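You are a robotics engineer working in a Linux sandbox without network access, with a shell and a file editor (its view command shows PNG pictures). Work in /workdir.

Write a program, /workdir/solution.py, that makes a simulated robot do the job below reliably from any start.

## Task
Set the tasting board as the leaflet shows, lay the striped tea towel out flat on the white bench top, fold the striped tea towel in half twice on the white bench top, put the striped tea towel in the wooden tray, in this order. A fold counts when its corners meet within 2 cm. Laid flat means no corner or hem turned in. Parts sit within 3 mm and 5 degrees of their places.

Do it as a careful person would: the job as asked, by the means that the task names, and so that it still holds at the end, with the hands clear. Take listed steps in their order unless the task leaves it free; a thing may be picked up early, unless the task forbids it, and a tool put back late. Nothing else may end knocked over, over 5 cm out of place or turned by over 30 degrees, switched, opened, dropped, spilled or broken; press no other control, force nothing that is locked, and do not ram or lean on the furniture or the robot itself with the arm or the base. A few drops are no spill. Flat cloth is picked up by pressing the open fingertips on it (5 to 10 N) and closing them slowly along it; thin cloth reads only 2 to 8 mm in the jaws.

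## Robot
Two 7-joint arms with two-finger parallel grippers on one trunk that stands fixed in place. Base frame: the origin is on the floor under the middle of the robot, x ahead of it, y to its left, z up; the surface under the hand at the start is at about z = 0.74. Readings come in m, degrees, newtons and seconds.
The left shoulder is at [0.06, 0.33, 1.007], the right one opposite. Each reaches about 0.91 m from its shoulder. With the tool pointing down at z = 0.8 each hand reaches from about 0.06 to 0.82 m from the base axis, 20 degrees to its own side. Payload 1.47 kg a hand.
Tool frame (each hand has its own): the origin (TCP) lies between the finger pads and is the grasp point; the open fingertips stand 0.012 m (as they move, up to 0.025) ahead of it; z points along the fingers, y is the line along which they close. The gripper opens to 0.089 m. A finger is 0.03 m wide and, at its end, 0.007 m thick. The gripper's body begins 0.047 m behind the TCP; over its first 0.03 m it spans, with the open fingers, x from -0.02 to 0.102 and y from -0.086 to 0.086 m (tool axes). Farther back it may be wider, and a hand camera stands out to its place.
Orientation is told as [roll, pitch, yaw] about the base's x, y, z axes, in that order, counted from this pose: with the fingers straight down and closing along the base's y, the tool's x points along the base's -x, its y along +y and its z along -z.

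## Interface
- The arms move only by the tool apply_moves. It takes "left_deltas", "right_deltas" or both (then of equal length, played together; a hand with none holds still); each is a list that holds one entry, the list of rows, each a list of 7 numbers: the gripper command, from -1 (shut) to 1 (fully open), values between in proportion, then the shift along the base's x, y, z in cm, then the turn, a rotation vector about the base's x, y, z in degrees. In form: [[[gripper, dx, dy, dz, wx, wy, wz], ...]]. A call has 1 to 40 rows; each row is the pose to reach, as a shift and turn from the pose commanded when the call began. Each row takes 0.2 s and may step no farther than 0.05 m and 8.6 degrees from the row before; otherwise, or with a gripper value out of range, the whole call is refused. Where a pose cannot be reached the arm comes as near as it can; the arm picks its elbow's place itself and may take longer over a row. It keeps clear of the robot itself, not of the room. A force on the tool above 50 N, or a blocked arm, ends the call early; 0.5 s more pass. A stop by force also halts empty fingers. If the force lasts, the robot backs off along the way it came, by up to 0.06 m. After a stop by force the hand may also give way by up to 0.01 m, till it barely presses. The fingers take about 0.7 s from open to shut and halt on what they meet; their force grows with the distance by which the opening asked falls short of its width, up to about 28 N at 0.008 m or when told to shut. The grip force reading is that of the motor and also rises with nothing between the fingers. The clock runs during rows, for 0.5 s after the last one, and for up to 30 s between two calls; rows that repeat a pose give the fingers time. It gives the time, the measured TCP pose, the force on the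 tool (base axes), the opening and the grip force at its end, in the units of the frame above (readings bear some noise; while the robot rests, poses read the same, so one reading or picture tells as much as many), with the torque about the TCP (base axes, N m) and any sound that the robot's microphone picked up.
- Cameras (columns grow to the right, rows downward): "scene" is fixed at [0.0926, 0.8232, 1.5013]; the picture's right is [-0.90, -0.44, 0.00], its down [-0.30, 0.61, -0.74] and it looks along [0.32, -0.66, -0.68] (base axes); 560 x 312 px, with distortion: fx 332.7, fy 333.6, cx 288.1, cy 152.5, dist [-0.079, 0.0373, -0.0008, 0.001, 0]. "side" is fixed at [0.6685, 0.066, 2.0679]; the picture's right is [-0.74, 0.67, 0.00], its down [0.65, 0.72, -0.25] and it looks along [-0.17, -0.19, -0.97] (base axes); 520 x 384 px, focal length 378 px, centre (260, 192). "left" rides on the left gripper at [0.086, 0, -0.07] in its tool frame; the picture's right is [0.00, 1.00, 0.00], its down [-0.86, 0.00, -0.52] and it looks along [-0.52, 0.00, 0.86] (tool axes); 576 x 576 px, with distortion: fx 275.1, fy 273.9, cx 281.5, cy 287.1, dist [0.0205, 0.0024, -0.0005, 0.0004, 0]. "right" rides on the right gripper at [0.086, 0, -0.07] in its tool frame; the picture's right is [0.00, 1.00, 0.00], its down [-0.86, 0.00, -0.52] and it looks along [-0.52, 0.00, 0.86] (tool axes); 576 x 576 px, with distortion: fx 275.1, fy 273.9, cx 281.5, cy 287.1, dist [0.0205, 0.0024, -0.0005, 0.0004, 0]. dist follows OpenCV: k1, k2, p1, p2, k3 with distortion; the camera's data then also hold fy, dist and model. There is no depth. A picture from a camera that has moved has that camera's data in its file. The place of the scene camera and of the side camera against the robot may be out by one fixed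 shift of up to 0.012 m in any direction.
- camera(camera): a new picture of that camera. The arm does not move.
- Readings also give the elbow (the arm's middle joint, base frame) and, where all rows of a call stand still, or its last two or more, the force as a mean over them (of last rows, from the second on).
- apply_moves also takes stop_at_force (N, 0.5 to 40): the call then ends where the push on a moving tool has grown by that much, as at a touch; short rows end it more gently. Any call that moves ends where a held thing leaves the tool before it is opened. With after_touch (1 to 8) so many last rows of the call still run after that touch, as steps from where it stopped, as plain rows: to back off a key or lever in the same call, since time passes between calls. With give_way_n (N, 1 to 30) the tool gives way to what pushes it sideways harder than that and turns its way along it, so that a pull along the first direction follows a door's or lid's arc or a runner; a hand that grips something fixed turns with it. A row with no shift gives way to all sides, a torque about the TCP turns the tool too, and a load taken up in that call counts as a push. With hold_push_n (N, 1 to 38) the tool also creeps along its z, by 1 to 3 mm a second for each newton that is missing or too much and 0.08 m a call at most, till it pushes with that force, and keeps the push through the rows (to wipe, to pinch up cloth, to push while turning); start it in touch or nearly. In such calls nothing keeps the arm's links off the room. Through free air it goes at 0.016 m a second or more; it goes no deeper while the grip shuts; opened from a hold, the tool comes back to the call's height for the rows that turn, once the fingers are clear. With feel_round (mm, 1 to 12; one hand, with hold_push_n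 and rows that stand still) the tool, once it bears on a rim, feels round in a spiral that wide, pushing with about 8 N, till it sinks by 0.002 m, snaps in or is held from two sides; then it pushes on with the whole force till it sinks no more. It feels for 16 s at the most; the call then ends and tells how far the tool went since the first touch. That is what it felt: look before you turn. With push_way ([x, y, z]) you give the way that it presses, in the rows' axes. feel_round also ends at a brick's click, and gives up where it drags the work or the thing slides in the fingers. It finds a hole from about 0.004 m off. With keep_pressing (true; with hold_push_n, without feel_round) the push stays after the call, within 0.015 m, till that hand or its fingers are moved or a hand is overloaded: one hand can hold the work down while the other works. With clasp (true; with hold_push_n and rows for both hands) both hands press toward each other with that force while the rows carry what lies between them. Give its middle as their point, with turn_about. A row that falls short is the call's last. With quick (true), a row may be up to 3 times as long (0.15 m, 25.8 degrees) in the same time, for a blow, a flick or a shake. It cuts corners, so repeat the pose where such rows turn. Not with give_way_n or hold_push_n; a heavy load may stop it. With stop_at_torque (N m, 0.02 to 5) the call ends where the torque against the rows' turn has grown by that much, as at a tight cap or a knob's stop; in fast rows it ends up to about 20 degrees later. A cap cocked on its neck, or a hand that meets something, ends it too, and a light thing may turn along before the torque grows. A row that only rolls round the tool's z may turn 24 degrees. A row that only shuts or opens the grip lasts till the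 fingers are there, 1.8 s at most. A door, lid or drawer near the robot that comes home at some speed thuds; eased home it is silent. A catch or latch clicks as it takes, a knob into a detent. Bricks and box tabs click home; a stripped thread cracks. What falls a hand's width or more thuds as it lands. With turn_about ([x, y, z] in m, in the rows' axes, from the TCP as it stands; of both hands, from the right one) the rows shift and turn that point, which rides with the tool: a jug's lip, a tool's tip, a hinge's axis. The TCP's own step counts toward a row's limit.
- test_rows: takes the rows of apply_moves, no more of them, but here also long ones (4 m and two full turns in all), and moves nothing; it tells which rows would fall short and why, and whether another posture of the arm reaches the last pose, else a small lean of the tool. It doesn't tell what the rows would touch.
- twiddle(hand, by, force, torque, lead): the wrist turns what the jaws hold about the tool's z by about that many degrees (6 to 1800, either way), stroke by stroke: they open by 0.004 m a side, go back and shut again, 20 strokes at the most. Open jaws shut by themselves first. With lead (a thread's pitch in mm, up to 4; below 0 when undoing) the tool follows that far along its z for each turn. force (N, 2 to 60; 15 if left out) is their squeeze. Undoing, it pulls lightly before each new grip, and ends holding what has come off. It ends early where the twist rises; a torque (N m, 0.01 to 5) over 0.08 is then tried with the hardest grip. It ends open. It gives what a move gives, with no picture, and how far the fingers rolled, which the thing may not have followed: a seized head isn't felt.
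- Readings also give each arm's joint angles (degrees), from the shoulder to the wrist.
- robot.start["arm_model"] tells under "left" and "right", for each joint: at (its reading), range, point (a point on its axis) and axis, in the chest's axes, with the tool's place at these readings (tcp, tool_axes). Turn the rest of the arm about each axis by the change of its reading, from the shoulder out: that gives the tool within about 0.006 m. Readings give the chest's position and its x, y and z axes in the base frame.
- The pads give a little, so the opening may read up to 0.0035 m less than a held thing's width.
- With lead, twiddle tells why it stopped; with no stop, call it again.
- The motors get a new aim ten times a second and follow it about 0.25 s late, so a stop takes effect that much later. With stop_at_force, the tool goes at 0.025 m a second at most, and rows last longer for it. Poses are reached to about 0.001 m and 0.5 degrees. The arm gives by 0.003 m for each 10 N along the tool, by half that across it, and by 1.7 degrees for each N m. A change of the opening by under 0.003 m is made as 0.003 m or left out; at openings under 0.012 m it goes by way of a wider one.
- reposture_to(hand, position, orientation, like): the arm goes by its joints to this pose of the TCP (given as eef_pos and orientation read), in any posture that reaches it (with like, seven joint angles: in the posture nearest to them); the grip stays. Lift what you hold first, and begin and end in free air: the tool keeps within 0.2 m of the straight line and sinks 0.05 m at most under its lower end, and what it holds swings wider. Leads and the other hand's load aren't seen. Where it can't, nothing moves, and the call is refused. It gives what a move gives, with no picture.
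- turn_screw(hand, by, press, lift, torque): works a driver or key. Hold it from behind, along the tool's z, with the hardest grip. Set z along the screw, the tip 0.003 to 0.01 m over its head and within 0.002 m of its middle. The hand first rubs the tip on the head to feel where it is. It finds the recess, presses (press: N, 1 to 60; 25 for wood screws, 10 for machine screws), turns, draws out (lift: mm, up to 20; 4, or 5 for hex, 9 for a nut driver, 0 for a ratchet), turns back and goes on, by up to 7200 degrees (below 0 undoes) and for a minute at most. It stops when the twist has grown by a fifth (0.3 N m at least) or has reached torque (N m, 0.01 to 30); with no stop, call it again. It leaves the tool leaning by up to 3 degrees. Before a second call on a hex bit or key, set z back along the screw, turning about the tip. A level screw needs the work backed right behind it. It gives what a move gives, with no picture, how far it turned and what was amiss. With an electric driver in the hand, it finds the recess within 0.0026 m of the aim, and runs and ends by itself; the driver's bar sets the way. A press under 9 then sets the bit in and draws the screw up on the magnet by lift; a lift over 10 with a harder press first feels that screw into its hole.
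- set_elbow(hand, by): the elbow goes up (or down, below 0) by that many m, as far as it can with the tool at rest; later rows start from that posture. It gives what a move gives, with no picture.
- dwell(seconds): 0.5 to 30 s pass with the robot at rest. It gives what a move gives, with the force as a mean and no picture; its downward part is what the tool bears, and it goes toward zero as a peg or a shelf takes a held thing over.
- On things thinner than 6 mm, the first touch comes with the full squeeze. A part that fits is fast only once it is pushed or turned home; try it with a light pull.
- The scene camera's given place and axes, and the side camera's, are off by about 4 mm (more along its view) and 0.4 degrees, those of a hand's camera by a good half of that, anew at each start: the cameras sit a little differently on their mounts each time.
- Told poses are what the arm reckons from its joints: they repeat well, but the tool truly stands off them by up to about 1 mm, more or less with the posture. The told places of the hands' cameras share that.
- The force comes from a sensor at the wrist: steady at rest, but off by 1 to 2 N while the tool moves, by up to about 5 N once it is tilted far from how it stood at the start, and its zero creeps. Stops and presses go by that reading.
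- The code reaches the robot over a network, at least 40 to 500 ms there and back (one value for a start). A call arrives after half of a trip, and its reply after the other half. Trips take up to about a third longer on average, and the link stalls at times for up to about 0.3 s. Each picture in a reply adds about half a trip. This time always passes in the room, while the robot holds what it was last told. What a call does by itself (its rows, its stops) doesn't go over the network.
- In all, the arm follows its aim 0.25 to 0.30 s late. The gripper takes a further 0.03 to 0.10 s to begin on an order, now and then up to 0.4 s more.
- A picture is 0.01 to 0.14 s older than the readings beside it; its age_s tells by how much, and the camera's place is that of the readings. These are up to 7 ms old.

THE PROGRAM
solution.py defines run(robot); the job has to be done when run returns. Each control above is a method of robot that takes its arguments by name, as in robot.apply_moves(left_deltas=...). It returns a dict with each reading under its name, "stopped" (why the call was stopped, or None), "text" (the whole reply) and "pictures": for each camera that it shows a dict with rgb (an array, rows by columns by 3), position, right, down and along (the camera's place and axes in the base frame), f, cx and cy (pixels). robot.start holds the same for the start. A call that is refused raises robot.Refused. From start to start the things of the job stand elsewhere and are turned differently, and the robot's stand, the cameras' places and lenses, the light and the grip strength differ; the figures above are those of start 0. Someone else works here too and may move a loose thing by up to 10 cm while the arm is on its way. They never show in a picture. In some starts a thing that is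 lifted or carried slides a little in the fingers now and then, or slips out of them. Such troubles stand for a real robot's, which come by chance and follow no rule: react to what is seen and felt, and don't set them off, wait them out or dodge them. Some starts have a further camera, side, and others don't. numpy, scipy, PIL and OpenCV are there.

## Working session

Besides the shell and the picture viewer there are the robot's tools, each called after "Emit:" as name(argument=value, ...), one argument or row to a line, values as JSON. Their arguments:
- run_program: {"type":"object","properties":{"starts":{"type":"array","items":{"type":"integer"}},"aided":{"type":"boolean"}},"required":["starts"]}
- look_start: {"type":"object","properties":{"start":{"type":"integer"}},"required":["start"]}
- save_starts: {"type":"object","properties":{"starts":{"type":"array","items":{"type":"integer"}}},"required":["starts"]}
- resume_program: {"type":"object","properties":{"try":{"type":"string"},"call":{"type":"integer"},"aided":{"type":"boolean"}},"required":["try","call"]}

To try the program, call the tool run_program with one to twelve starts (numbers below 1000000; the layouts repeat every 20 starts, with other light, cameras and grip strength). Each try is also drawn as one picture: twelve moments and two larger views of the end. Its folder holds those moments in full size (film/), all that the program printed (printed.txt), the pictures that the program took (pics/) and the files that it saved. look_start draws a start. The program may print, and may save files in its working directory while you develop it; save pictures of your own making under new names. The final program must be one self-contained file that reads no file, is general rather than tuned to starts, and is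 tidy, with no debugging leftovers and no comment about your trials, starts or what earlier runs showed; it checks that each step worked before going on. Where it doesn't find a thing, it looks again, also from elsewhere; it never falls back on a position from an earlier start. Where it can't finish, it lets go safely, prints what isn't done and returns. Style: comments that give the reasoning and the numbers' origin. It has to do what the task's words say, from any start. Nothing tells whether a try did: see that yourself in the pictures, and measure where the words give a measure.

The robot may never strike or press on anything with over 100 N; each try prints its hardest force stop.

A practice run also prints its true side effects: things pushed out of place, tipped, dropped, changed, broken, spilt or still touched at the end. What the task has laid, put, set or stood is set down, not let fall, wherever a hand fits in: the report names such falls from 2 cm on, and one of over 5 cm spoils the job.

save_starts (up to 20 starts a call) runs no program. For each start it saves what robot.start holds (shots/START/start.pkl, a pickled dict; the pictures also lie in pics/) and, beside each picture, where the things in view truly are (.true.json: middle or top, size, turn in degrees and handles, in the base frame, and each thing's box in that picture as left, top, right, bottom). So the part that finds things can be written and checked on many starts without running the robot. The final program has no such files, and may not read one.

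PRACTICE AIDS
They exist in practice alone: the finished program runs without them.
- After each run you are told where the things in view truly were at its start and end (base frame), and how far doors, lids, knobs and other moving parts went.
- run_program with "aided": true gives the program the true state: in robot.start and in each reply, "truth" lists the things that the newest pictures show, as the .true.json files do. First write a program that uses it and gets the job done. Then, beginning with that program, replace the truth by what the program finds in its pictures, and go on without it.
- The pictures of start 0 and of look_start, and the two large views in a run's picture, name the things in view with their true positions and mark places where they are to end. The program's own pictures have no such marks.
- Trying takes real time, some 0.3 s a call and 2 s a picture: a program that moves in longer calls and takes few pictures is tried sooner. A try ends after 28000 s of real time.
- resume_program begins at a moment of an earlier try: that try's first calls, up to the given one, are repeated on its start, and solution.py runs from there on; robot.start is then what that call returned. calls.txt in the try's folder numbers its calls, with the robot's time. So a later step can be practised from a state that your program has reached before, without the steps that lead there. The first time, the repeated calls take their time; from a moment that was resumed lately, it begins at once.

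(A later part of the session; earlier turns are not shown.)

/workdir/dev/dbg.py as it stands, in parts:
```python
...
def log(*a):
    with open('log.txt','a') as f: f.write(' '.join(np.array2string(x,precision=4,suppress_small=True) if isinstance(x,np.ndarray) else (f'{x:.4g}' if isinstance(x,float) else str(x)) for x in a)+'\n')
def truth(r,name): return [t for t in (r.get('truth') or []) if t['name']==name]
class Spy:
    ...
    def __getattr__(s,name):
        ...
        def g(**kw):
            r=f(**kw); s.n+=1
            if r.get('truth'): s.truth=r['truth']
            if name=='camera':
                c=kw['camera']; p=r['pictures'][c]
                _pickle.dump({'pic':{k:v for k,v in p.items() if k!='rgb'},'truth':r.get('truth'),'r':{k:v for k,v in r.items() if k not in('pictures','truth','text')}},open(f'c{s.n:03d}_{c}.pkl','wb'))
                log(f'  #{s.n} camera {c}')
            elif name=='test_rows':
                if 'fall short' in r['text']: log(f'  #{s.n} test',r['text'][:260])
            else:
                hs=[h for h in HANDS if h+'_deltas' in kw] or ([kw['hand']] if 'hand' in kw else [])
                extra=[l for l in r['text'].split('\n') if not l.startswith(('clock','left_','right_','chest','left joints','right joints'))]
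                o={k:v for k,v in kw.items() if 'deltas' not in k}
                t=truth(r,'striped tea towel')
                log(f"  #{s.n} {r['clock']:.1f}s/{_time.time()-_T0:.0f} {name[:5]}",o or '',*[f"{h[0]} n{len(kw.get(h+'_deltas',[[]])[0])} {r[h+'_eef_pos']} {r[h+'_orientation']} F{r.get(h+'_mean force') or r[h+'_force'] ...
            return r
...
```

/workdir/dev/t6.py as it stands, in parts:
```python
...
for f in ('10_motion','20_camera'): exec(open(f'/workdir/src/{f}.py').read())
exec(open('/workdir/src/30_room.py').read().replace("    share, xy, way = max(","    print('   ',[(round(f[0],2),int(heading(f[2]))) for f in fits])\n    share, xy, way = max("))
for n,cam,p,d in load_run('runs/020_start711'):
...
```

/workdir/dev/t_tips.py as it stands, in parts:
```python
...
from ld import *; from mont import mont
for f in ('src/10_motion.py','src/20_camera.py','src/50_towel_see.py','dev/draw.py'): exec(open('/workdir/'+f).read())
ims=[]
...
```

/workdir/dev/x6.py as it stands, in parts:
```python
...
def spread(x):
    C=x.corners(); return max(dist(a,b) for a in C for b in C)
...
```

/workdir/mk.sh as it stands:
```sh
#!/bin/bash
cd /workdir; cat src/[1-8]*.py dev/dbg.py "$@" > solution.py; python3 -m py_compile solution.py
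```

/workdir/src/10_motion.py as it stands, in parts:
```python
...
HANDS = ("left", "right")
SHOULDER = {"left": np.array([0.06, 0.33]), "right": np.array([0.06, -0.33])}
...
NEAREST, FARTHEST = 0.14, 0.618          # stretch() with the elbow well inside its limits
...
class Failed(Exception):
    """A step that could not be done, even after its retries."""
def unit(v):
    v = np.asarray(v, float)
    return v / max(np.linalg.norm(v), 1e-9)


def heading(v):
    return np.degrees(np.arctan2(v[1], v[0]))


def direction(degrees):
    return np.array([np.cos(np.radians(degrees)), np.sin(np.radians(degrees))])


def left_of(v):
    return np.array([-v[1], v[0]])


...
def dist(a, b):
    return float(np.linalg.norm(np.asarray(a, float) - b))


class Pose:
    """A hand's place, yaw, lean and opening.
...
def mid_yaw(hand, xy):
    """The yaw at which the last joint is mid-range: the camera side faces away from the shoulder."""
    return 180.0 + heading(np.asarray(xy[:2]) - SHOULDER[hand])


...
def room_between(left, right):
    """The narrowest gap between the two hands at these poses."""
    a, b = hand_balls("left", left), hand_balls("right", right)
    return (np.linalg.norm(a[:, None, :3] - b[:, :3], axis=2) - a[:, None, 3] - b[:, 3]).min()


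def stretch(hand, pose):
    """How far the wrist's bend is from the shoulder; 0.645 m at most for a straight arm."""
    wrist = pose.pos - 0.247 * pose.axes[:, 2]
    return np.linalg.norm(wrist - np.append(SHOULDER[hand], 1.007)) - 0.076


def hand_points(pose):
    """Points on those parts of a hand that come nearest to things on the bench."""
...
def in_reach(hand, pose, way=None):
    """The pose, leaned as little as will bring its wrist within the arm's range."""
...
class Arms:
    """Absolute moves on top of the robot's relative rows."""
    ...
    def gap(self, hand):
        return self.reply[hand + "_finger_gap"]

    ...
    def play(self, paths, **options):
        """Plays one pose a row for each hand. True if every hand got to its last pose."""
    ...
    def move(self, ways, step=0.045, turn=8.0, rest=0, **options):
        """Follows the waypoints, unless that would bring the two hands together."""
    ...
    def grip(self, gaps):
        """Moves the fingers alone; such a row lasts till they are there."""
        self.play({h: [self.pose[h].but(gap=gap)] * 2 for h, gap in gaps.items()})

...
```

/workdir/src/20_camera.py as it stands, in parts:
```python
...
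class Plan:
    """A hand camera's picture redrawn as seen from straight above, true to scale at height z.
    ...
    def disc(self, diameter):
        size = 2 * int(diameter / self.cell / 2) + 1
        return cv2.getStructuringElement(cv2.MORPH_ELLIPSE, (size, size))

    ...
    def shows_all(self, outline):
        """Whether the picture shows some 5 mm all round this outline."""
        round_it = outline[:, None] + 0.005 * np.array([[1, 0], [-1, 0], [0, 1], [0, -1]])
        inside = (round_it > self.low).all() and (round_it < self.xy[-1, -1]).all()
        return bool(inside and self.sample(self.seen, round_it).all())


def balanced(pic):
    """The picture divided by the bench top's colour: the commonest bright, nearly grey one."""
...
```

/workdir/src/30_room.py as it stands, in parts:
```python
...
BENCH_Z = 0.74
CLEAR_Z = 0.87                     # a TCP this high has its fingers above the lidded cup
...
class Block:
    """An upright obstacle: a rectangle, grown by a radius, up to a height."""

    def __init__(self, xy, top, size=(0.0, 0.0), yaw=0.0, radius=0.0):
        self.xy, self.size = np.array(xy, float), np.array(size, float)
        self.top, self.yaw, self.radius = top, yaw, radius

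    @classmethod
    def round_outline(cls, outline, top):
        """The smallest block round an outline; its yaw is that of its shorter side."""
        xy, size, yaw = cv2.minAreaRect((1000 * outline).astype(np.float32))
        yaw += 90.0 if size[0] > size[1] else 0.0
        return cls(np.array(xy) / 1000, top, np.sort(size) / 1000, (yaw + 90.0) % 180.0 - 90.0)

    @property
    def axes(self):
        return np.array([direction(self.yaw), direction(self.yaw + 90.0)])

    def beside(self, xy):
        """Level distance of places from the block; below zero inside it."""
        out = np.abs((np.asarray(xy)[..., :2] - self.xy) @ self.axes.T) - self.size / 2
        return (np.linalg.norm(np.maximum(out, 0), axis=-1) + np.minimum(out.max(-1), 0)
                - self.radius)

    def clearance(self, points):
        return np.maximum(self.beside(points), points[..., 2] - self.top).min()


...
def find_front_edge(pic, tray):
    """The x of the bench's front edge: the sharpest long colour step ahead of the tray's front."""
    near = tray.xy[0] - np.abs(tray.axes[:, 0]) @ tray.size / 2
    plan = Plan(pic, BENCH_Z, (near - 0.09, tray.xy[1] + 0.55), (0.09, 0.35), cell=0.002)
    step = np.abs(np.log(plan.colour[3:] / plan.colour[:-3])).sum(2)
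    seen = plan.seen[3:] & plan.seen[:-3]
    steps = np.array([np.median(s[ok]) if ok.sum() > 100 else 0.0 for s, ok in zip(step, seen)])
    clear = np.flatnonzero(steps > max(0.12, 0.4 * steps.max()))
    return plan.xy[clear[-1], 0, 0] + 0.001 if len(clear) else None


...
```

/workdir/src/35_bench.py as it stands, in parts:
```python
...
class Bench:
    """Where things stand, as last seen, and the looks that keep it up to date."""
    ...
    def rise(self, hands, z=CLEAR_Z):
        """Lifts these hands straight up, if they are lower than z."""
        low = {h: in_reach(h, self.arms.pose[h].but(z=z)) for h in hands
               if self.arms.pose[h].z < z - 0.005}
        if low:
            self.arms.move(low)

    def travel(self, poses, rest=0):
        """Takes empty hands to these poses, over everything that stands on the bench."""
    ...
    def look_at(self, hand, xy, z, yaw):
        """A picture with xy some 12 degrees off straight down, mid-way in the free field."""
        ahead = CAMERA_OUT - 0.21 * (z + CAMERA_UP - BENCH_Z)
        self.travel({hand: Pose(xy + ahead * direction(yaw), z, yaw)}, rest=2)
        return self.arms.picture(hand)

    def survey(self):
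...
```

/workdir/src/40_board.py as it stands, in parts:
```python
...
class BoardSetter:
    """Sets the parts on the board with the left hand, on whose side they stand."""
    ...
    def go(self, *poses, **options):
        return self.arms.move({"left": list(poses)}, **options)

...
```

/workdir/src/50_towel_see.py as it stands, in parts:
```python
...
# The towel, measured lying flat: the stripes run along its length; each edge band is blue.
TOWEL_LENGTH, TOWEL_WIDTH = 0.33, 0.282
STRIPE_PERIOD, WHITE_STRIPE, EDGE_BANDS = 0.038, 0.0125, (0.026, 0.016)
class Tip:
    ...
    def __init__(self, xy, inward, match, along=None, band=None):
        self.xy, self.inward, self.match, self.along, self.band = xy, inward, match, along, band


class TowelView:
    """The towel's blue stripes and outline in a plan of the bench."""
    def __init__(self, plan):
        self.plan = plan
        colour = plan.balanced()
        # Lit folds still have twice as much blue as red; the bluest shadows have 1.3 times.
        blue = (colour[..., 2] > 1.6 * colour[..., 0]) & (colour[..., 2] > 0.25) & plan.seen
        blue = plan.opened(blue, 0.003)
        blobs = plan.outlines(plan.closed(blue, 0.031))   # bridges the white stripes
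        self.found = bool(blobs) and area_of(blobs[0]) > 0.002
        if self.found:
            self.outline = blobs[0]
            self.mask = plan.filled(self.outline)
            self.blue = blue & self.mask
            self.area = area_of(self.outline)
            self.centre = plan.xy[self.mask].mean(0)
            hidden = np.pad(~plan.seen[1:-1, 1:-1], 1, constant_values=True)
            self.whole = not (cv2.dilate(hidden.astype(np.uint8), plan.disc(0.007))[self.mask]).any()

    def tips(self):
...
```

```bash
cd /workdir && python3 - <<'P'
s=open('src/50_towel_see.py').read()
def rep(a,b):
    global s
    assert a in s, a
    s=s.replace(a,b)
rep("TOWEL_LENGTH, TOWEL_WIDTH = 0.33, 0.282","TOWEL_LENGTH, TOWEL_WIDTH = 0.395, 0.294")
rep("colour = plan.balanced()","colour = plan.colour")
rep('''            hidden = np.pad(~plan.seen[1:-1, 1:-1], 1, constant_values=True)
            self.whole = not (cv2.dilate(hidden.astype(np.uint8), plan.disc(0.007))[self.mask]).any()
''','''            self.whole = plan.shows_all(self.outline)

    def rectangle(self):
        """The rectangle that most of the outline lies on; its yaw is that of its shorter side."""
        def block(p):
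            return Block(p[:2], BENCH_Z, p[2:4], np.degrees(p[4]))

        first = Block.round_outline(self.outline, BENCH_Z)
        fit = least_squares(lambda p: block(p).beside(self.outline) / 0.0015,
                            [*first.xy, *(first.size - 0.002), np.radians(first.yaw)],
                            x_scale=0.002, loss="cauchy")
        return block(fit.x)

    def gap_to(self, places):
        """How far each place is from the outline."""
        return np.linalg.norm(self.outline - np.asarray(places)[:, None], axis=2).min(1)
''')
rep('''        self.xy, self.inward, self.match, self.along, self.band = xy, inward, match, along, band
''','''        self.xy, self.inward, self.match, self.along, self.band = xy, inward, match, along, band
        self.is_corner = match > 0.7
''')
open('src/50_towel_see.py','w').write(s)
s=open('src/30_room.py').read()
rep('''    def beside(self, xy):''','''    @property
    def corners(self):
        return self.xy + (np.array([(-1, -1), (1, -1), (1, 1), (-1, 1)]) * self.size / 2) @ self.axes

    def beside(self, xy):''')
rep("    near = tray.xy[0] - np.abs(tray.axes[:, 0]) @ tray.size / 2\n","    near = tray.corners[:, 0].min()\n")
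open('src/30_room.py','w').write(s)
P
cat > src/60_cloth.py <<'P'


# ---------------------------------------------------------------------------- holding cloth

TOUCH_Z = 0.7665      # the TCP's height with nearly shut fingertips on a layer of cloth
HANG_Z = 1.18         # the towel's length hangs free from here
HOLDING = 0.0011      # empty jaws read less, a doubled layer 0.002 or more
PARKED = Pose((0.33, 0.55), 1.02, 200)   # the left hand, out of the right one's way and view


class Slipped(Exception):
    """The cloth is not in every hand that should have it."""


class Line:
    """Two hands on a line, with their fingers closing across it.

    flips: each hand's yaw against the line's heading, which points from the right hand to the left.
    """

    def __init__(self, middle, heading, span, flips):
        self.middle, self.heading, self.span, self.flips = np.array(middle), heading, span, flips

    def but(self, **changes):
        return Line(**{**vars(self), **changes})

    def upright(self, z, gap):
        way = direction(self.heading)
        return {h: Pose(self.middle + side * self.span / 2 * way, z, self.heading + self.flips[h], gap=gap)
                for h, side in zip(HANDS, (1, -1))}

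    def holding(self, z):
        """Shut hands, leaned as little as reach and the room between them call for."""
        way = direction(self.heading)
        for splay in range(0, 31, 5):
            poses = {}
            for (hand, pose), side in zip(self.upright(z, 0.0).items(), (-1, 1)):
                outward = unit(pose.xy - SHOULDER[hand])
                poses[hand] = in_reach(hand, pose.but(lean=splay * unit(side * way + 0.7 * outward)))
            if room_between(*poses.values()) > 0.012:
                break
        return poses


def turns_freely(hand, pose):
    return abs(pose.yaw - mid_yaw(hand, pose.xy)) < 162


class ClothHands:
    """Pinching, lifting and laying cloth."""

    def __init__(self, bench):
        self.bench, self.arms = bench, bench.arms

    def pinch_choices(self, hand, pose):
        """The pose at each pitch that the arm can take; a roll would lift one finger off the cloth."""
        for pitch in (0, 7, -7, 14, -14, 21, -21, 28, -28):
            pitched = pose.but(lean=pitch * direction(pose.yaw), z=pose.z + 0.0002 * abs(pitch))
            if (turns_freely(hand, pose) and NEAREST < stretch(hand, pitched) < FARTHEST + 0.012
                    and self.bench.clearance(hand_points(pitched)) > 0.002):
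                yield abs(pitch), pitched

    def plan_pinch(self, left, right, gap, then=()):
        """The line and the most upright poses to pinch these two spots; None if there are none.

        then: the middles and headings that the line has to take afterwards.
        """
        line = Line((left + right) / 2, heading(left - right), dist(left, right), None)
        plans = []
        for flips in ((180, 0), (0, 0), (180, 180), (0, 180), (-180, 0), (180, 360), (0, 360)):
            line = line.but(flips=dict(zip(HANDS, flips)))
            later = [line.but(middle=m, heading=h).holding(0.95) for m, h in then]
            if all(room_between(*poses.values()) > 0.005 and all(map(turns_freely, HANDS, poses.values()))
                   for poses in later):
                choices = [list(self.pinch_choices(h, p)) for h, p in line.upright(TOUCH_Z, gap).items()]
                plans += [(cost_l + cost_r, line, {"left": l, "right": r})
                          for cost_l, l in choices[0] for cost_r, r in choices[1]
                          if room_between(l, r) > 0.015]
        return min(plans, key=lambda p: p[0])[1:] if plans else None

    def approach(self, poses):
        """Each hand turns to its yaw while it is still well apart from the other one."""
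        if len(poses) == 2:
            way = unit(poses["left"].xy - poses["right"].xy)
            for hand, side in (("right", -1), ("left", 1)):
                self.bench.travel({hand: poses[hand].but(xy=poses[hand].xy + 0.05 * side * way, z=0.9)})
        else:
            self.bench.travel({h: p.but(z=CLEAR_Z) for h, p in poses.items()})
        self.arms.move({h: [p.but(z=0.85), p.but(z=p.z + 0.012)] for h, p in poses.items()}, step=0.02, rest=1)

    def pinch(self, poses, push=7):
        """Presses the open fingertips on the cloth and shuts them slowly along it."""
        self.approach(poses)
        # The fingers are only told a row at a time if the rows differ in place, too.
        shares = (1, 1, 1, 1, 0.85, 0.7, 0.55, 0.4, 0.25, 0, 0, 0)
        self.arms.play({h: [self.arms.pose[h].but(gap=poses[h].gap * share,
                                                  xy=self.arms.pose[h].xy + (0.0002 * (k % 2) * (k > 3), 0))
                            for k, share in enumerate(shares)] for h in poses}, hold_push_n=push)
        log('pinched',*[self.arms.gap(h) for h in poses])

    def follow(self, stations, step=0.03, rest=0, **options):
        """Takes the holding hands through these poses; raises Slipped if one is empty then."""
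        self.arms.move({h: [s[h] for s in stations] for h in stations[0]}, step, 6.0, rest, **options)
        if any(self.arms.gap(h) < HOLDING for h in stations[0]):
            log('SLIPPED',*[self.arms.gap(h) for h in stations[0]])
            raise Slipped

    def raised(self, hands, by):
        return {h: in_reach(h, self.arms.pose[h].but(z=self.arms.pose[h].z + by)) for h in hands}

    def release(self, hands, gap=0.045):
        self.arms.grip({h: gap for h in hands})
        self.arms.move(self.raised(hands, 0.04), step=0.02)
P
cat > src/70_towel.py <<'P'


# ---------------------------------------------------------------------------- the towel

class TowelWork:
    def __init__(self, bench):
        self.bench, self.arms, self.hands = bench, bench.arms, ClothHands(bench)
        # The towel has room only with its length along x, between the tray and the board.
        self.right = bench.tray.corners[:, 1].max()
        width = bench.board.corners[:, 1].min() - self.right
        self.near = bench.edge + 0.022
        self.lane = np.array([self.near + TOWEL_LENGTH / 2, self.right + min(width / 2, 0.18)])
        self.known = []   # where corners were left that no longer look like corners

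    def look(self, middle=None, yaw=180, z=1.14):
        """The towel from above, by the right hand's camera."""
        self.bench.rise(HANDS)
        if dist(self.arms.pose["left"].xy, PARKED.xy) > 0.01:
            aside = self.arms.pose["left"]
            self.bench.travel({"left": aside.but(xy=aside.xy + 0.06 * unit(PARKED.xy - aside.xy), z=0.92)})
            self.bench.travel({"left": PARKED})
        middle = self.lane if middle is None else middle
        view = None
        for aside in ((-0.1, 0.25), (0.0, -0.3), (-0.15, 0.0), (0.0, 0.0)):
            pic = self.bench.look_at("right", middle - 0.03 * direction(yaw), z, yaw)
            seen = TowelView(Plan(pic, BENCH_Z + 0.002, middle, 0.4))
            view = seen if seen.found else view
            if seen.found and seen.whole:
                break
            middle = seen.centre if seen.found else self.lane + aside
            z = max(z, 1.17)
        if view is None:
            raise Failed("the towel was not found")
        dlook(self,view)
        return view

    # ---- laying it out

    def spread_out(self):
        for _ in range(24):
            view = self.look()
            faults = self.faults(view)
            log('faults',faults)
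            if faults is not None and faults.max() < 0.009:
                return
            try:
                if not (faults is not None and self.lay_again(view, faults) or self.take_pair(view)):
                    self.drag(view)
            except Slipped:
                self.put_down()
        raise Failed("the towel does not lie flat")

    def faults(self, view):
        """How far the near corners, the far ones and the hems are drawn in; None if it isn't spread."""
        shape = view.rectangle()
        if view.area < 0.8 * TOWEL_LENGTH * TOWEL_WIDTH or abs(shape.axes[1, 0]) < 0.85:
            return None
        short = np.maximum((TOWEL_WIDTH, TOWEL_LENGTH) - shape.size, 0.0)
        corners = shape.corners
        hems = view.gap_to(np.linspace(corners, np.roll(corners, 1, 0), 9)[1:-1].reshape(-1, 2))
        corners = view.gap_to(corners[np.argsort(corners[:, 0])])
        return np.array([corners[:2].max(), corners[2:].max(), hems.max(), *short])

    def lay_again(self, view, faults):
        """Takes the near hem of a spread towel and lays it anew."""
        shape = view.rectangle()
        along = shape.axes[1] * np.sign(shape.axes[1, 0])
        corners = sorted(sorted(shape.corners, key=lambda c: c[0])[:2], key=lambda c: -c[1])
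        spots = []
        for corner, across in zip(corners, (-left_of(along), left_of(along))):
            # A corner that is turned in is taken where the cloth now ends.
            tip = view.outline[np.argmin((view.outline - corner) @ (along + across))]
            corner = corner if dist(tip, corner) < 0.006 else tip
            spots.append(corner + PAR['depth'] * along + PAR['side'] * across)
        plan = self.hands.plan_pinch(*spots, PAR['gap'], [(self.lane, 90.0)])
        if plan:
            self.lay_from(*plan, sound=faults[0] < 0.012)
        return bool(plan)

    def corners_of(self, view):
        tips = view.tips()
        for xy in self.known:
            nearest = min(tips, key=lambda t: dist(t.xy, xy), default=None)
            if nearest and dist(nearest.xy, xy) < 0.05:
                nearest.is_corner = True
        return tips

    def take_pair(self, view):
        """Takes two corners that are a short hem apart or, failing that, a diagonal."""
        tips = self.corners_of(view)
        pairs = []
        for a in tips:
            for b in tips:
                apart = dist(a.xy, b.xy)
                if a.xy[1] > b.xy[1] and a.is_corner and b.is_corner and 0.25 < apart < 0.305:
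                    pairs.append((2.0 + a.match + b.match, a, b))
                elif a.xy[1] > b.xy[1] and apart > 0.42:
                    pairs.append((apart, a, b))
        for _, a, b in sorted(pairs, key=lambda p: -p[0]):
            plan = self.hands.plan_pinch(a.xy + 0.02 * a.inward, b.xy + 0.02 * b.inward, 0.04,
                                         [(self.lane, 90.0)])
            log('pair',a.xy,b.xy,a.match,b.match,bool(plan)); dwhich(self,a.xy,b.xy)
            if plan:
                self.lay_from(*plan, sound=False)
                return True
        return False

    def lay_from(self, line, poses, sound):
        """Lifts the towel by two spots, draws it taut between them and lays it down again.

        Sound corners go back to the near side, the same face up. Others go to the far side,
        which leaves the hem that hung free within reach for the next time.
        """
        hands = self.hands
        self.known = []
        hands.pinch(poses)
        hands.follow([hands.raised(HANDS, 0.04)], step=0.02, rest=2)
        held = line.but(middle=(self.near + 0.08, self.lane[1]), heading=90.0)
        halfway = line.but(middle=(line.middle + held.middle) / 2, heading=(line.heading + 90.0) / 2)
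        hands.follow([line.holding(0.92), halfway.holding(1.06), held.holding(HANG_Z)], rest=2)
        hands.follow([held.but(span=0.49).holding(HANG_Z)], stop_at_force=2.5)
        held = held.but(span=dist(*(self.arms.pose[h].xy for h in HANDS)) - 0.003)
        log('span',held.span,'sound',sound)
        if held.span > 0.3:
            # From a diagonal hang two triangles, 0.235 deep; it is laid along the bench's front.
            drop, y = (0.235, self.right + 0.23) if held.span > 0.41 else (TOWEL_WIDTH, self.lane[1])
            track = [(drop + 0.04, drop + 0.02), (drop - 0.02, drop - 0.03), (0.05, 0.035), (0.025, 0.005)]
        elif sound:
            y, track = self.lane[1], [(0.418, 0.405), (0.358, 0.355), (0.058, 0.035), (0.018, 0.003)]
        else:
            start = max(-0.045, 0.19 - self.near)
            y, track = self.lane[1], [(start, 0.415), (start, 0.345), (0.108, 0.255), (0.338, 0.035), (0.378, 0.008)]
        stations = [held.but(middle=(self.near + x, y)).holding(TOUCH_Z + up) for x, up in track]
        hands.follow(stations[:1], step=0.025, rest=5)
        hands.follow(stations[1:])
        if sound and held.span < 0.3 and PAR['rel']=='press':
            P=dict(self.arms.pose)
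            self.arms.play({h:[p]*3+[p.but(gap=g,xy=p.xy-[g/2,0]) for g in (0.013,0.019,0.025,0.031,0.037,0.037)] for h,p in P.items()},hold_push_n=3)
            self.arms.move(hands.raised(HANDS,0.04),step=0.02)
        else:
            hands.release(HANDS)
        self.known = [stations[-1][h].xy for h in HANDS]

    def drag(self, view):
        """Hangs the towel from one spot and draws it out: what trails farthest is a corner."""
        hands = self.hands
        tips = sorted(self.corners_of(view), key=lambda t: -t.is_corner - t.match / 4 - 4 * dist(t.xy, view.centre))
        spots = [(t.xy + 0.02 * t.inward, t.is_corner) for t in tips] + [(view.centre, False)]
        for spot, is_corner in spots:
            yaws = mid_yaw("right", spot) + np.array([0, 30, -30, 60, -60, 90, -90])
            choices = [c for yaw in yaws for c in hands.pinch_choices("right", Pose(spot, TOUCH_Z, yaw, gap=0.05))]
            if choices and spot[0] > self.bench.edge + 0.015:
                break
        else:
            raise Failed("the hand cannot get at the towel")
        pose = min(choices, key=lambda c: c[0])[1]
        log('drag',spot,is_corner); dwhich(self,spot)
        self.known = []
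        hands.pinch({"right": pose})
        hands.follow([hands.raised(["right"], 0.04)], step=0.02, rest=2)
        # The longest free stretch of the bench runs from behind the tray to before the board.
        ends = [np.array([self.near + 0.35, self.right + 0.05]), np.array([self.near + 0.05, self.right + 0.47])]
        start, end = sorted(ends, key=lambda e: dist(e, spot))
        stations = [(spot, 0.9), (start + 0.08 * (end - start), 1.2), (start + 0.2 * (end - start), 1.13),
                    (start + 0.9 * (end - start), 0.82), (end, 0.785)]
        stations = [{"right": in_reach("right", Pose(xy, z, pose.yaw, gap=0.0))} for xy, z in stations]
        hands.follow(stations[:2], step=0.04, rest=3)
        hands.follow(stations[2:], step=0.035)
        hands.release(["right"])
        self.known = [end] if is_corner else []
        self.dragged_to = end

    def put_down(self):
        """After a slip: lowers what a hand still holds over the lane and lets go."""
        holding = [h for h in HANDS if self.arms.gap(h) >= HOLDING]
        for hand in HANDS:
            if hand not in holding and holding:
                pose = self.arms.pose[hand]
                self.arms.move({hand: in_reach(hand, pose.but(
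                    xy=pose.xy + (0.0, 0.2 if hand == "left" else -0.2), z=max(pose.z, 1.02)))})
        for hand in holding:
            pose = self.arms.pose[hand]
            xy = np.clip(pose.xy, self.lane - (0.1, 0.05), self.lane + (0.1, 0.05))
            self.arms.move({hand: [in_reach(hand, pose.but(xy=xy, z=z)) for z in (max(pose.z, 0.85), 0.81)]}, step=0.03)
            self.hands.release([hand])
P
cat > dev/draw.py <<'P'
def draw_view(V,tips=(),C=None,extra=(),txt=''):
    P=V.plan; o=np.clip(P.colour*190,0,255).astype(np.uint8)[...,::-1].copy(); o[~P.seen]//=2
    o=np.ascontiguousarray(o[::-1,::-1]); H,W=o.shape[:2]
    px=lambda q:(int(W-1-(q[1]-P.low[1])/P.cell),int(H-1-(q[0]-P.low[0])/P.cell))
    for t in tips:
        cv2.line(o,px(t.xy),px(t.xy+0.015*t.inward),(0,255,0),2); cv2.putText(o,f'{100*t.match:.0f}',px(t.xy-0.022*t.inward+[-.006,.012]),0,0.6,(0,110,0) if not t.is_corner else (200,0,200),2)
    if C is not None:
        for k,c in enumerate(C): cv2.circle(o,px(c),4,(0,0,255),-1); cv2.putText(o,str(k),px(c),0,0.7,(0,0,255),2)
    for q in extra: cv2.circle(o,px(q),10,(255,255,255),2)
    o=o[130:-130,70:-70].copy(); cv2.putText(o,txt,(3,o.shape[0]-8),0,0.8,(0,0,255),2)
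    return o
def tw(W):
    t=truth({'truth':W.arms.robot.truth},'striped tea towel'); return t[0] if t else None
def tsum(W):
    t=tw(W)
    if not t: return ''
    C=np.array(t['own_corners']); S=[dist(C[i,:2],C[j,:2]) for i,j in ((0,1),(2,3),(1,2),(3,0),(0,2),(1,3))]
    return f"open {t['lies_open']} top {t['top_z']} d{[int(round(1e3*x)) for x in S]} z{[int(round(1e3*z-740)) for z in C[:,2]]}".replace(', ',' ')
_K=[0]
def dlook(W,V):
    _K[0]+=1; t=tw(W)
    cv2.imwrite(f'o{_K[0]:02d}.jpg',draw_view(V,W.corners_of(V) if V.area<0.1 else (),t and t['own_corners'],txt=str(t and t['lies_open'])))
    log('LOOK',_K[0],'call',W.arms.robot.n,tsum(W),'area',V.area,'' if V.whole else 'NOT WHOLE')
def dwhich(W,*spots):
    t=tw(W)
    if t:
        C=np.array(t['own_corners'])[:,:2]
        log('   is',*[f'c{np.argmin(np.linalg.norm(C-s,axis=1))}@{1e3*np.linalg.norm(C-s,axis=1).min():.0f}' for s in spots])
P
cat >> dev/dbg.py <<'P'
def tlog(S):
    for t in S.truth or []:
        if t['name'] in('tasting board','brewing cup','china lid','tasting bowl'): log('   true',t['name'],t['centre'],t.get('yaw'),t.get('tilt'),t.get('foot_top_z'))
P
cat > dev/f1.py <<'P'
PAR={}
def run(robot):
    S=Spy(robot); A=Arms(S); B=Bench(A)
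    rng=np.random.default_rng(int(1e4*(A.pose['left'].xy.sum()+A.pose['right'].z)))
    PAR.update(depth=0.015,side=0.016,gap=0.04,rel=rng.choice(['plain','press'])); log(PAR)
    try:
        B.survey(); BoardSetter(B).run()
        W=TowelWork(B); log('TOWEL call',S.n,'near',W.near,'lane',W.lane,'right',W.right)
        _pickle.dump((B.tray.__dict__,B.board.__dict__,B.edge,[b.__dict__ for b in B.leaflet],[(p.kind.name,p.xy,p.foot_z) for p in B.parts],A.mount),open('bench.pkl','wb'))
        W.spread_out()
    except Exception as e:
        import traceback; log(traceback.format_exc())
P
sed -i 's/for _ in range(24):/for _ in range(9):/' src/70_towel.py; sed -i '/^def tlog/,/^        if t\[/d' dev/b1.py; ./mk.sh dev/draw.py dev/f1.py && echo ok
```

```text
ok
```

```bash
cd /workdir; ls; wc -l src/*.py dev/*; cat mk.sh; cat src/10_motion.py
```

```text
__pycache__
dev
mk.sh
pics
runs
shots
solution.py
src
start0
v
   250 src/10_motion.py
   131 src/20_camera.py
   216 src/30_room.py
   106 src/35_bench.py
   324 src/40_board.py
    89 src/50_towel_see.py
   113 src/60_cloth.py
   185 src/70_towel.py
     8 dev/b1.py
     9 dev/b2.py
    87 dev/base0.py
     2 dev/bl.sh
    38 dev/dbg.py
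    28 dev/draw.py
    12 dev/f1.py
    37 dev/kin.py
    11 dev/lay.py
    14 dev/ld.py
    12 dev/lg.sh
    19 dev/mont.py
    14 dev/ov.py
    13 dev/pin.py
    15 dev/t2.py
    18 dev/t3.py
    13 dev/t4.py
    41 dev/t5.py
    10 dev/t6.py
    26 dev/t_room.py
    11 dev/t_tips.py
    22 dev/t_turn.py
    16 dev/vw.py
    12 dev/x1.py
     7 dev/x2.py
   115 dev/x3.py
   129 dev/x4.py
    44 dev/x5.py
    42 dev/x6.py
    27 dev/x7.py
    35 dev/x8.py
    68 dev/x_common.py
   114 dev/xc.py
  2483 total
#!/bin/bash
cd /workdir; cat src/[1-8]*.py dev/dbg.py "$@" > solution.py; python3 -m py_compile solution.py
from collections import namedtuple

import numpy as np
import cv2
from scipy.optimize import least_squares
from scipy.spatial.transform import Rotation

HANDS = ("left", "right")
SHOULDER = {"left": np.array([0.06, 0.33]), "right": np.array([0.06, -0.33])}
TOOL_DOWN = np.diag([-1.0, 1.0, -1.0])   # tool axes (columns) at orientation 0, 0, 0
FULL_GAP = 0.089
NEAREST, FARTHEST = 0.14, 0.618          # stretch() with the elbow well inside its limits
AROUND = np.array([(np.cos(a), np.sin(a)) for a in np.radians(range(0, 360, 5))])


class Failed(Exception):
    """A step that could not be done, even after its retries."""


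def unit(v):
    v = np.asarray(v, float)
    return v / max(np.linalg.norm(v), 1e-9)


def heading(v):
    return np.degrees(np.arctan2(v[1], v[0]))


def direction(degrees):
    return np.array([np.cos(np.radians(degrees)), np.sin(np.radians(degrees))])


def left_of(v):
    return np.array([-v[1], v[0]])


def wrap(degrees):
    return (degrees + 180.0) % 360.0 - 180.0


def dist(a, b):
    return float(np.linalg.norm(np.asarray(a, float) - b))


class Pose:
    """A hand's place, yaw, lean and opening.

    The yaw is not wrapped, so that it also says which way round the wrist turns. The lean is
    a level vector: the way in which the fingertips swing out of the vertical, in degrees.
    """

    def __init__(self, xy, z, yaw, lean=(0.0, 0.0), gap=FULL_GAP):
        self.xy = np.array(xy[:2], float)
        self.z, self.yaw, self.gap = float(z), float(yaw), float(gap)
        self.lean = np.array(lean, float)

    def but(self, **changes):
        fields = dict(xy=self.xy, z=self.z, yaw=self.yaw, lean=self.lean, gap=self.gap)
        return Pose(**{**fields, **changes})

    def toward(self, other, t):
        return Pose(*(a + t * (b - a) for a, b in zip(self._fields(), other._fields())))

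    def _fields(self):
        return self.xy, self.z, self.yaw, self.lean, self.gap

    @property
    def pos(self):
        return np.array([*self.xy, self.z])

    @property
    def rot(self):
        tilt = Rotation.from_rotvec([self.lean[1], -self.lean[0], 0.0], degrees=True)
        return tilt * Rotation.from_euler("z", self.yaw, degrees=True)

    @property
    def axes(self):
        return self.rot.as_matrix() @ TOOL_DOWN


def mid_yaw(hand, xy):
    """The yaw at which the last joint is mid-range: the camera side faces away from the shoulder."""
    return 180.0 + heading(np.asarray(xy[:2]) - SHOULDER[hand])


def wind(hand, xy, yaw):
    """The same yaw, wound so that the last joint has it within its range."""
    return mid_yaw(hand, xy) + wrap(yaw - mid_yaw(hand, xy))


def hand_balls(hand, pose):
    """Balls (x, y, z, radius) that cover a hand, its wrist and the near part of its forearm."""
    jaw = pose.gap / 2
    # In tool axes, from the gripper's data and from side views of one hand by the other.
    balls = [(0.093, 0, -0.085, 0.022), (0.06, 0, -0.11, 0.014),      # camera and stalk
             (-0.04, 0, -0.105, 0.026),                               # box on the back
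             (0, 0, -0.18, 0.045), (0, 0, -0.25, 0.055)]              # wrist
    for side in (1, -1):
        balls += [(0, side * (jaw + 0.005), 0.003, 0.018), (0, side * (jaw + 0.012), -0.035, 0.02),
                  (0, side * (jaw + 0.027), -0.07, 0.018),            # finger and knuckle
                  (0, side * 0.028, -0.076, 0.03), (0, side * 0.018, -0.13, 0.04)]   # body
    balls = np.array(balls)
    balls[:, :3] = pose.pos + balls[:, :3] @ pose.axes.T
    # The forearm comes from the shoulder's side and passes the wrist on its right.
    back = np.append(unit(SHOULDER[hand] - balls[4, :2]), 0.0)
    right, up = np.append(left_of(back), 0.0), np.array([0.0, 0.0, 1.0])
    arm = [balls[4, :3] + b * back + r * right + u * up
           for b, r, u in ((0.076, 0, 0), (0.076, 0.05, 0), (0.16, 0.04, 0.04), (0.24, 0, 0.07))]
    return np.vstack([balls, np.column_stack([arm, np.full(len(arm), 0.052)])])


def room_between(left, right):
    """The narrowest gap between the two hands at these poses."""
    a, b = hand_balls("left", left), hand_balls("right", right)
    return (np.linalg.norm(a[:, None, :3] - b[:, :3], axis=2) - a[:, None, 3] - b[:, 3]).min()


def stretch(hand, pose):
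    """How far the wrist's bend is from the shoulder; 0.645 m at most for a straight arm."""
    wrist = pose.pos - 0.247 * pose.axes[:, 2]
    return np.linalg.norm(wrist - np.append(SHOULDER[hand], 1.007)) - 0.076


def hand_points(pose):
    """Points on those parts of a hand that come nearest to things on the bench."""
    jaw, tip = pose.gap / 2, fingertip(pose.gap)
    finger = ((0.0, tip), (0.007, tip), (0.012, 0.0), (0.02, -0.02), (0.03, -0.035), (0.042, -0.047))
    points = [(x, side * (jaw + out), z) for out, z in finger
              for x in (-0.015, 0.0, 0.015) for side in (1, -1)]
    points += [(x, y, -0.06) for x in (-0.03, 0.03, 0.06, 0.085, 0.11) for y in (-0.025, 0.0, 0.025)]
    points += [(x, y, z) for x, y in 0.065 * AROUND[::6] for z in (-0.085, -0.2)]
    return pose.pos + np.array(points) @ pose.axes.T


def fingertip(gap):
    """How far the fingertips stand ahead of the TCP: 12 mm when open, 25 mm when near shut."""
    return np.interp(gap, (0.03, 0.05, 0.07, FULL_GAP), (0.025, 0.024, 0.02, 0.012))


def in_reach(hand, pose, way=None):
    """The pose, leaned as little as will bring its wrist within the arm's range."""
    outward = unit(pose.xy - SHOULDER[hand])
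    way = outward if way is None else np.asarray(way, float)
    if stretch(hand, pose) < NEAREST:
        way = -outward
    for degrees in range(0, 71, 2):
        leaned = pose.but(lean=pose.lean + degrees * way)
        if NEAREST <= stretch(hand, leaned) <= FARTHEST:
            break
    return leaned


class Arms:
    """Absolute moves on top of the robot's relative rows."""

    def __init__(self, robot):
        self.robot = robot
        self.reply = robot.start
        self.mount = {h: np.zeros(6) for h in HANDS}
        self.pose = {h: self.measured(h) for h in HANDS}

    def measured(self, hand):
        pos = self.reply[hand + "_eef_pos"]
        rot = Rotation.from_euler("xyz", self.reply[hand + "_orientation"], degrees=True)
        fingers = rot.apply([0.0, 0.0, -1.0])
        lean = unit(fingers[:2]) * np.degrees(np.arccos(np.clip(-fingers[2], -1, 1)))
        yaw = (Pose(pos, 0, 0, lean).rot.inv() * rot).as_euler("xyz", degrees=True)[2]
        # The last joint's reading tells the winding; the two arms count it in mirrored senses.
        joint = self.reply[hand + "_joint angles"][6] * (1 if hand == "left" else -1)
        near = mid_yaw(hand, pos) + joint
        return Pose(pos, pos[2], near + wrap(yaw - near), lean, self.gap(hand))

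    def gap(self, hand):
        return self.reply[hand + "_finger_gap"]

    def force(self, hand):
        return np.array(self.reply.get(hand + "_mean force") or self.reply[hand + "_force"])

    def _rows(self, paths):
        args = {}
        for hand, path in paths.items():
            start, rows, last = self.pose[hand], [], np.zeros(3)
            for pose in path:
                turn = (pose.rot * start.rot.inv()).as_rotvec(degrees=True)
                other = turn - 360.0 * unit(turn)   # the same turn, told the long way round
                last = turn if dist(turn, last) <= dist(other, last) else other
                grip = np.clip(2 * pose.gap / FULL_GAP - 1, -1, 1)
                rows.append([float(v) for v in (grip, *(100 * (pose.pos - start.pos)), *last)])
            args[hand + "_deltas"] = [rows]
        return args

    def play(self, paths, **options):
        """Plays one pose a row for each hand. True if every hand got to its last pose."""
        count = len(next(iter(paths.values())))
        for first in range(0, count, 40):
            part = {h: p[first:first + 40] for h, p in paths.items()}
            self.reply = self.robot.apply_moves(**self._rows(part), **options)
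            arrived = self.reply["stopped"] is None
            for hand, path in part.items():
                want, got = path[-1], self.measured(hand)
                # The hand trails its aim by up to 3 mm as a call ends; more means that the
                # robot has dropped the aim, and its rows then count from where the hand is.
                off = (dist(want.pos, got.pos) > 0.005
                       or (want.rot * got.rot.inv()).magnitude() > np.radians(3))
                if off or self.reply["stopped"] or "hold_push_n" in options:
                    want = got.but(gap=want.gap)
                self.pose[hand] = want
                arrived = arrived and not off
            if not arrived:
                return False
        return True

    def trace(self, ways, step=0.04, turn=8.0, rest=0):
        """Rows through each hand's waypoints, the hands in step, easing in and out."""
        ways = {h: [self.pose[h]] + (w if isinstance(w, list) else [w]) for h, w in ways.items()}
        legs = len(next(iter(ways.values()))) - 1
        cost = [max(max(dist(w[i].pos, w[i + 1].pos) / step,
                        (abs(w[i].yaw - w[i + 1].yaw) + dist(w[i].lean, w[i + 1].lean)) / turn,
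                        1e-3) for w in ways.values()) for i in range(legs)]
        marks = np.concatenate([[0.0], np.cumsum(cost)])
        count = int(np.ceil(marks[-1])) + (1 if marks[-1] > 0.5 else 0)
        speed = np.ones(count)
        speed[[0, -1]] = 0.5
        stations = np.interp(np.cumsum(speed) / speed.sum() * marks[-1], marks, range(legs + 1))
        paths = {}
        for hand, w in ways.items():
            legs_at = np.minimum(stations.astype(int), legs - 1)
            path = [w[i].toward(w[i + 1], s - i).but(gap=w[i + 1].gap)
                    for i, s in zip(legs_at, stations)]
            paths[hand] = path + [path[-1]] * rest
        return paths

    def move(self, ways, step=0.045, turn=8.0, rest=0, **options):
        """Follows the waypoints, unless that would bring the two hands together."""
        paths = self.trace(ways, step, turn, rest)
        count = len(next(iter(paths.values())))
        poses = {h: paths.get(h, [self.pose[h]] * count) for h in HANDS}
        room = min(map(room_between, poses["left"], poses["right"]))
        if room < min(-0.005, room_between(self.pose["left"], self.pose["right"]) - 0.002):
            raise Failed("the hands would meet")
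        return self.play(paths, **options)

    def grip(self, gaps):
        """Moves the fingers alone; such a row lasts till they are there."""
        self.play({h: [self.pose[h].but(gap=gap)] * 2 for h, gap in gaps.items()})

    def picture(self, hand):
        pic = self.robot.camera(camera=hand)["pictures"][hand]
        pic = {**pic, **{k: np.array(pic[k], float) for k in ("position", "right", "down", "along")}}
        return {**remounted(pic, self.mount[hand]), "gap": self.gap(hand)}
```

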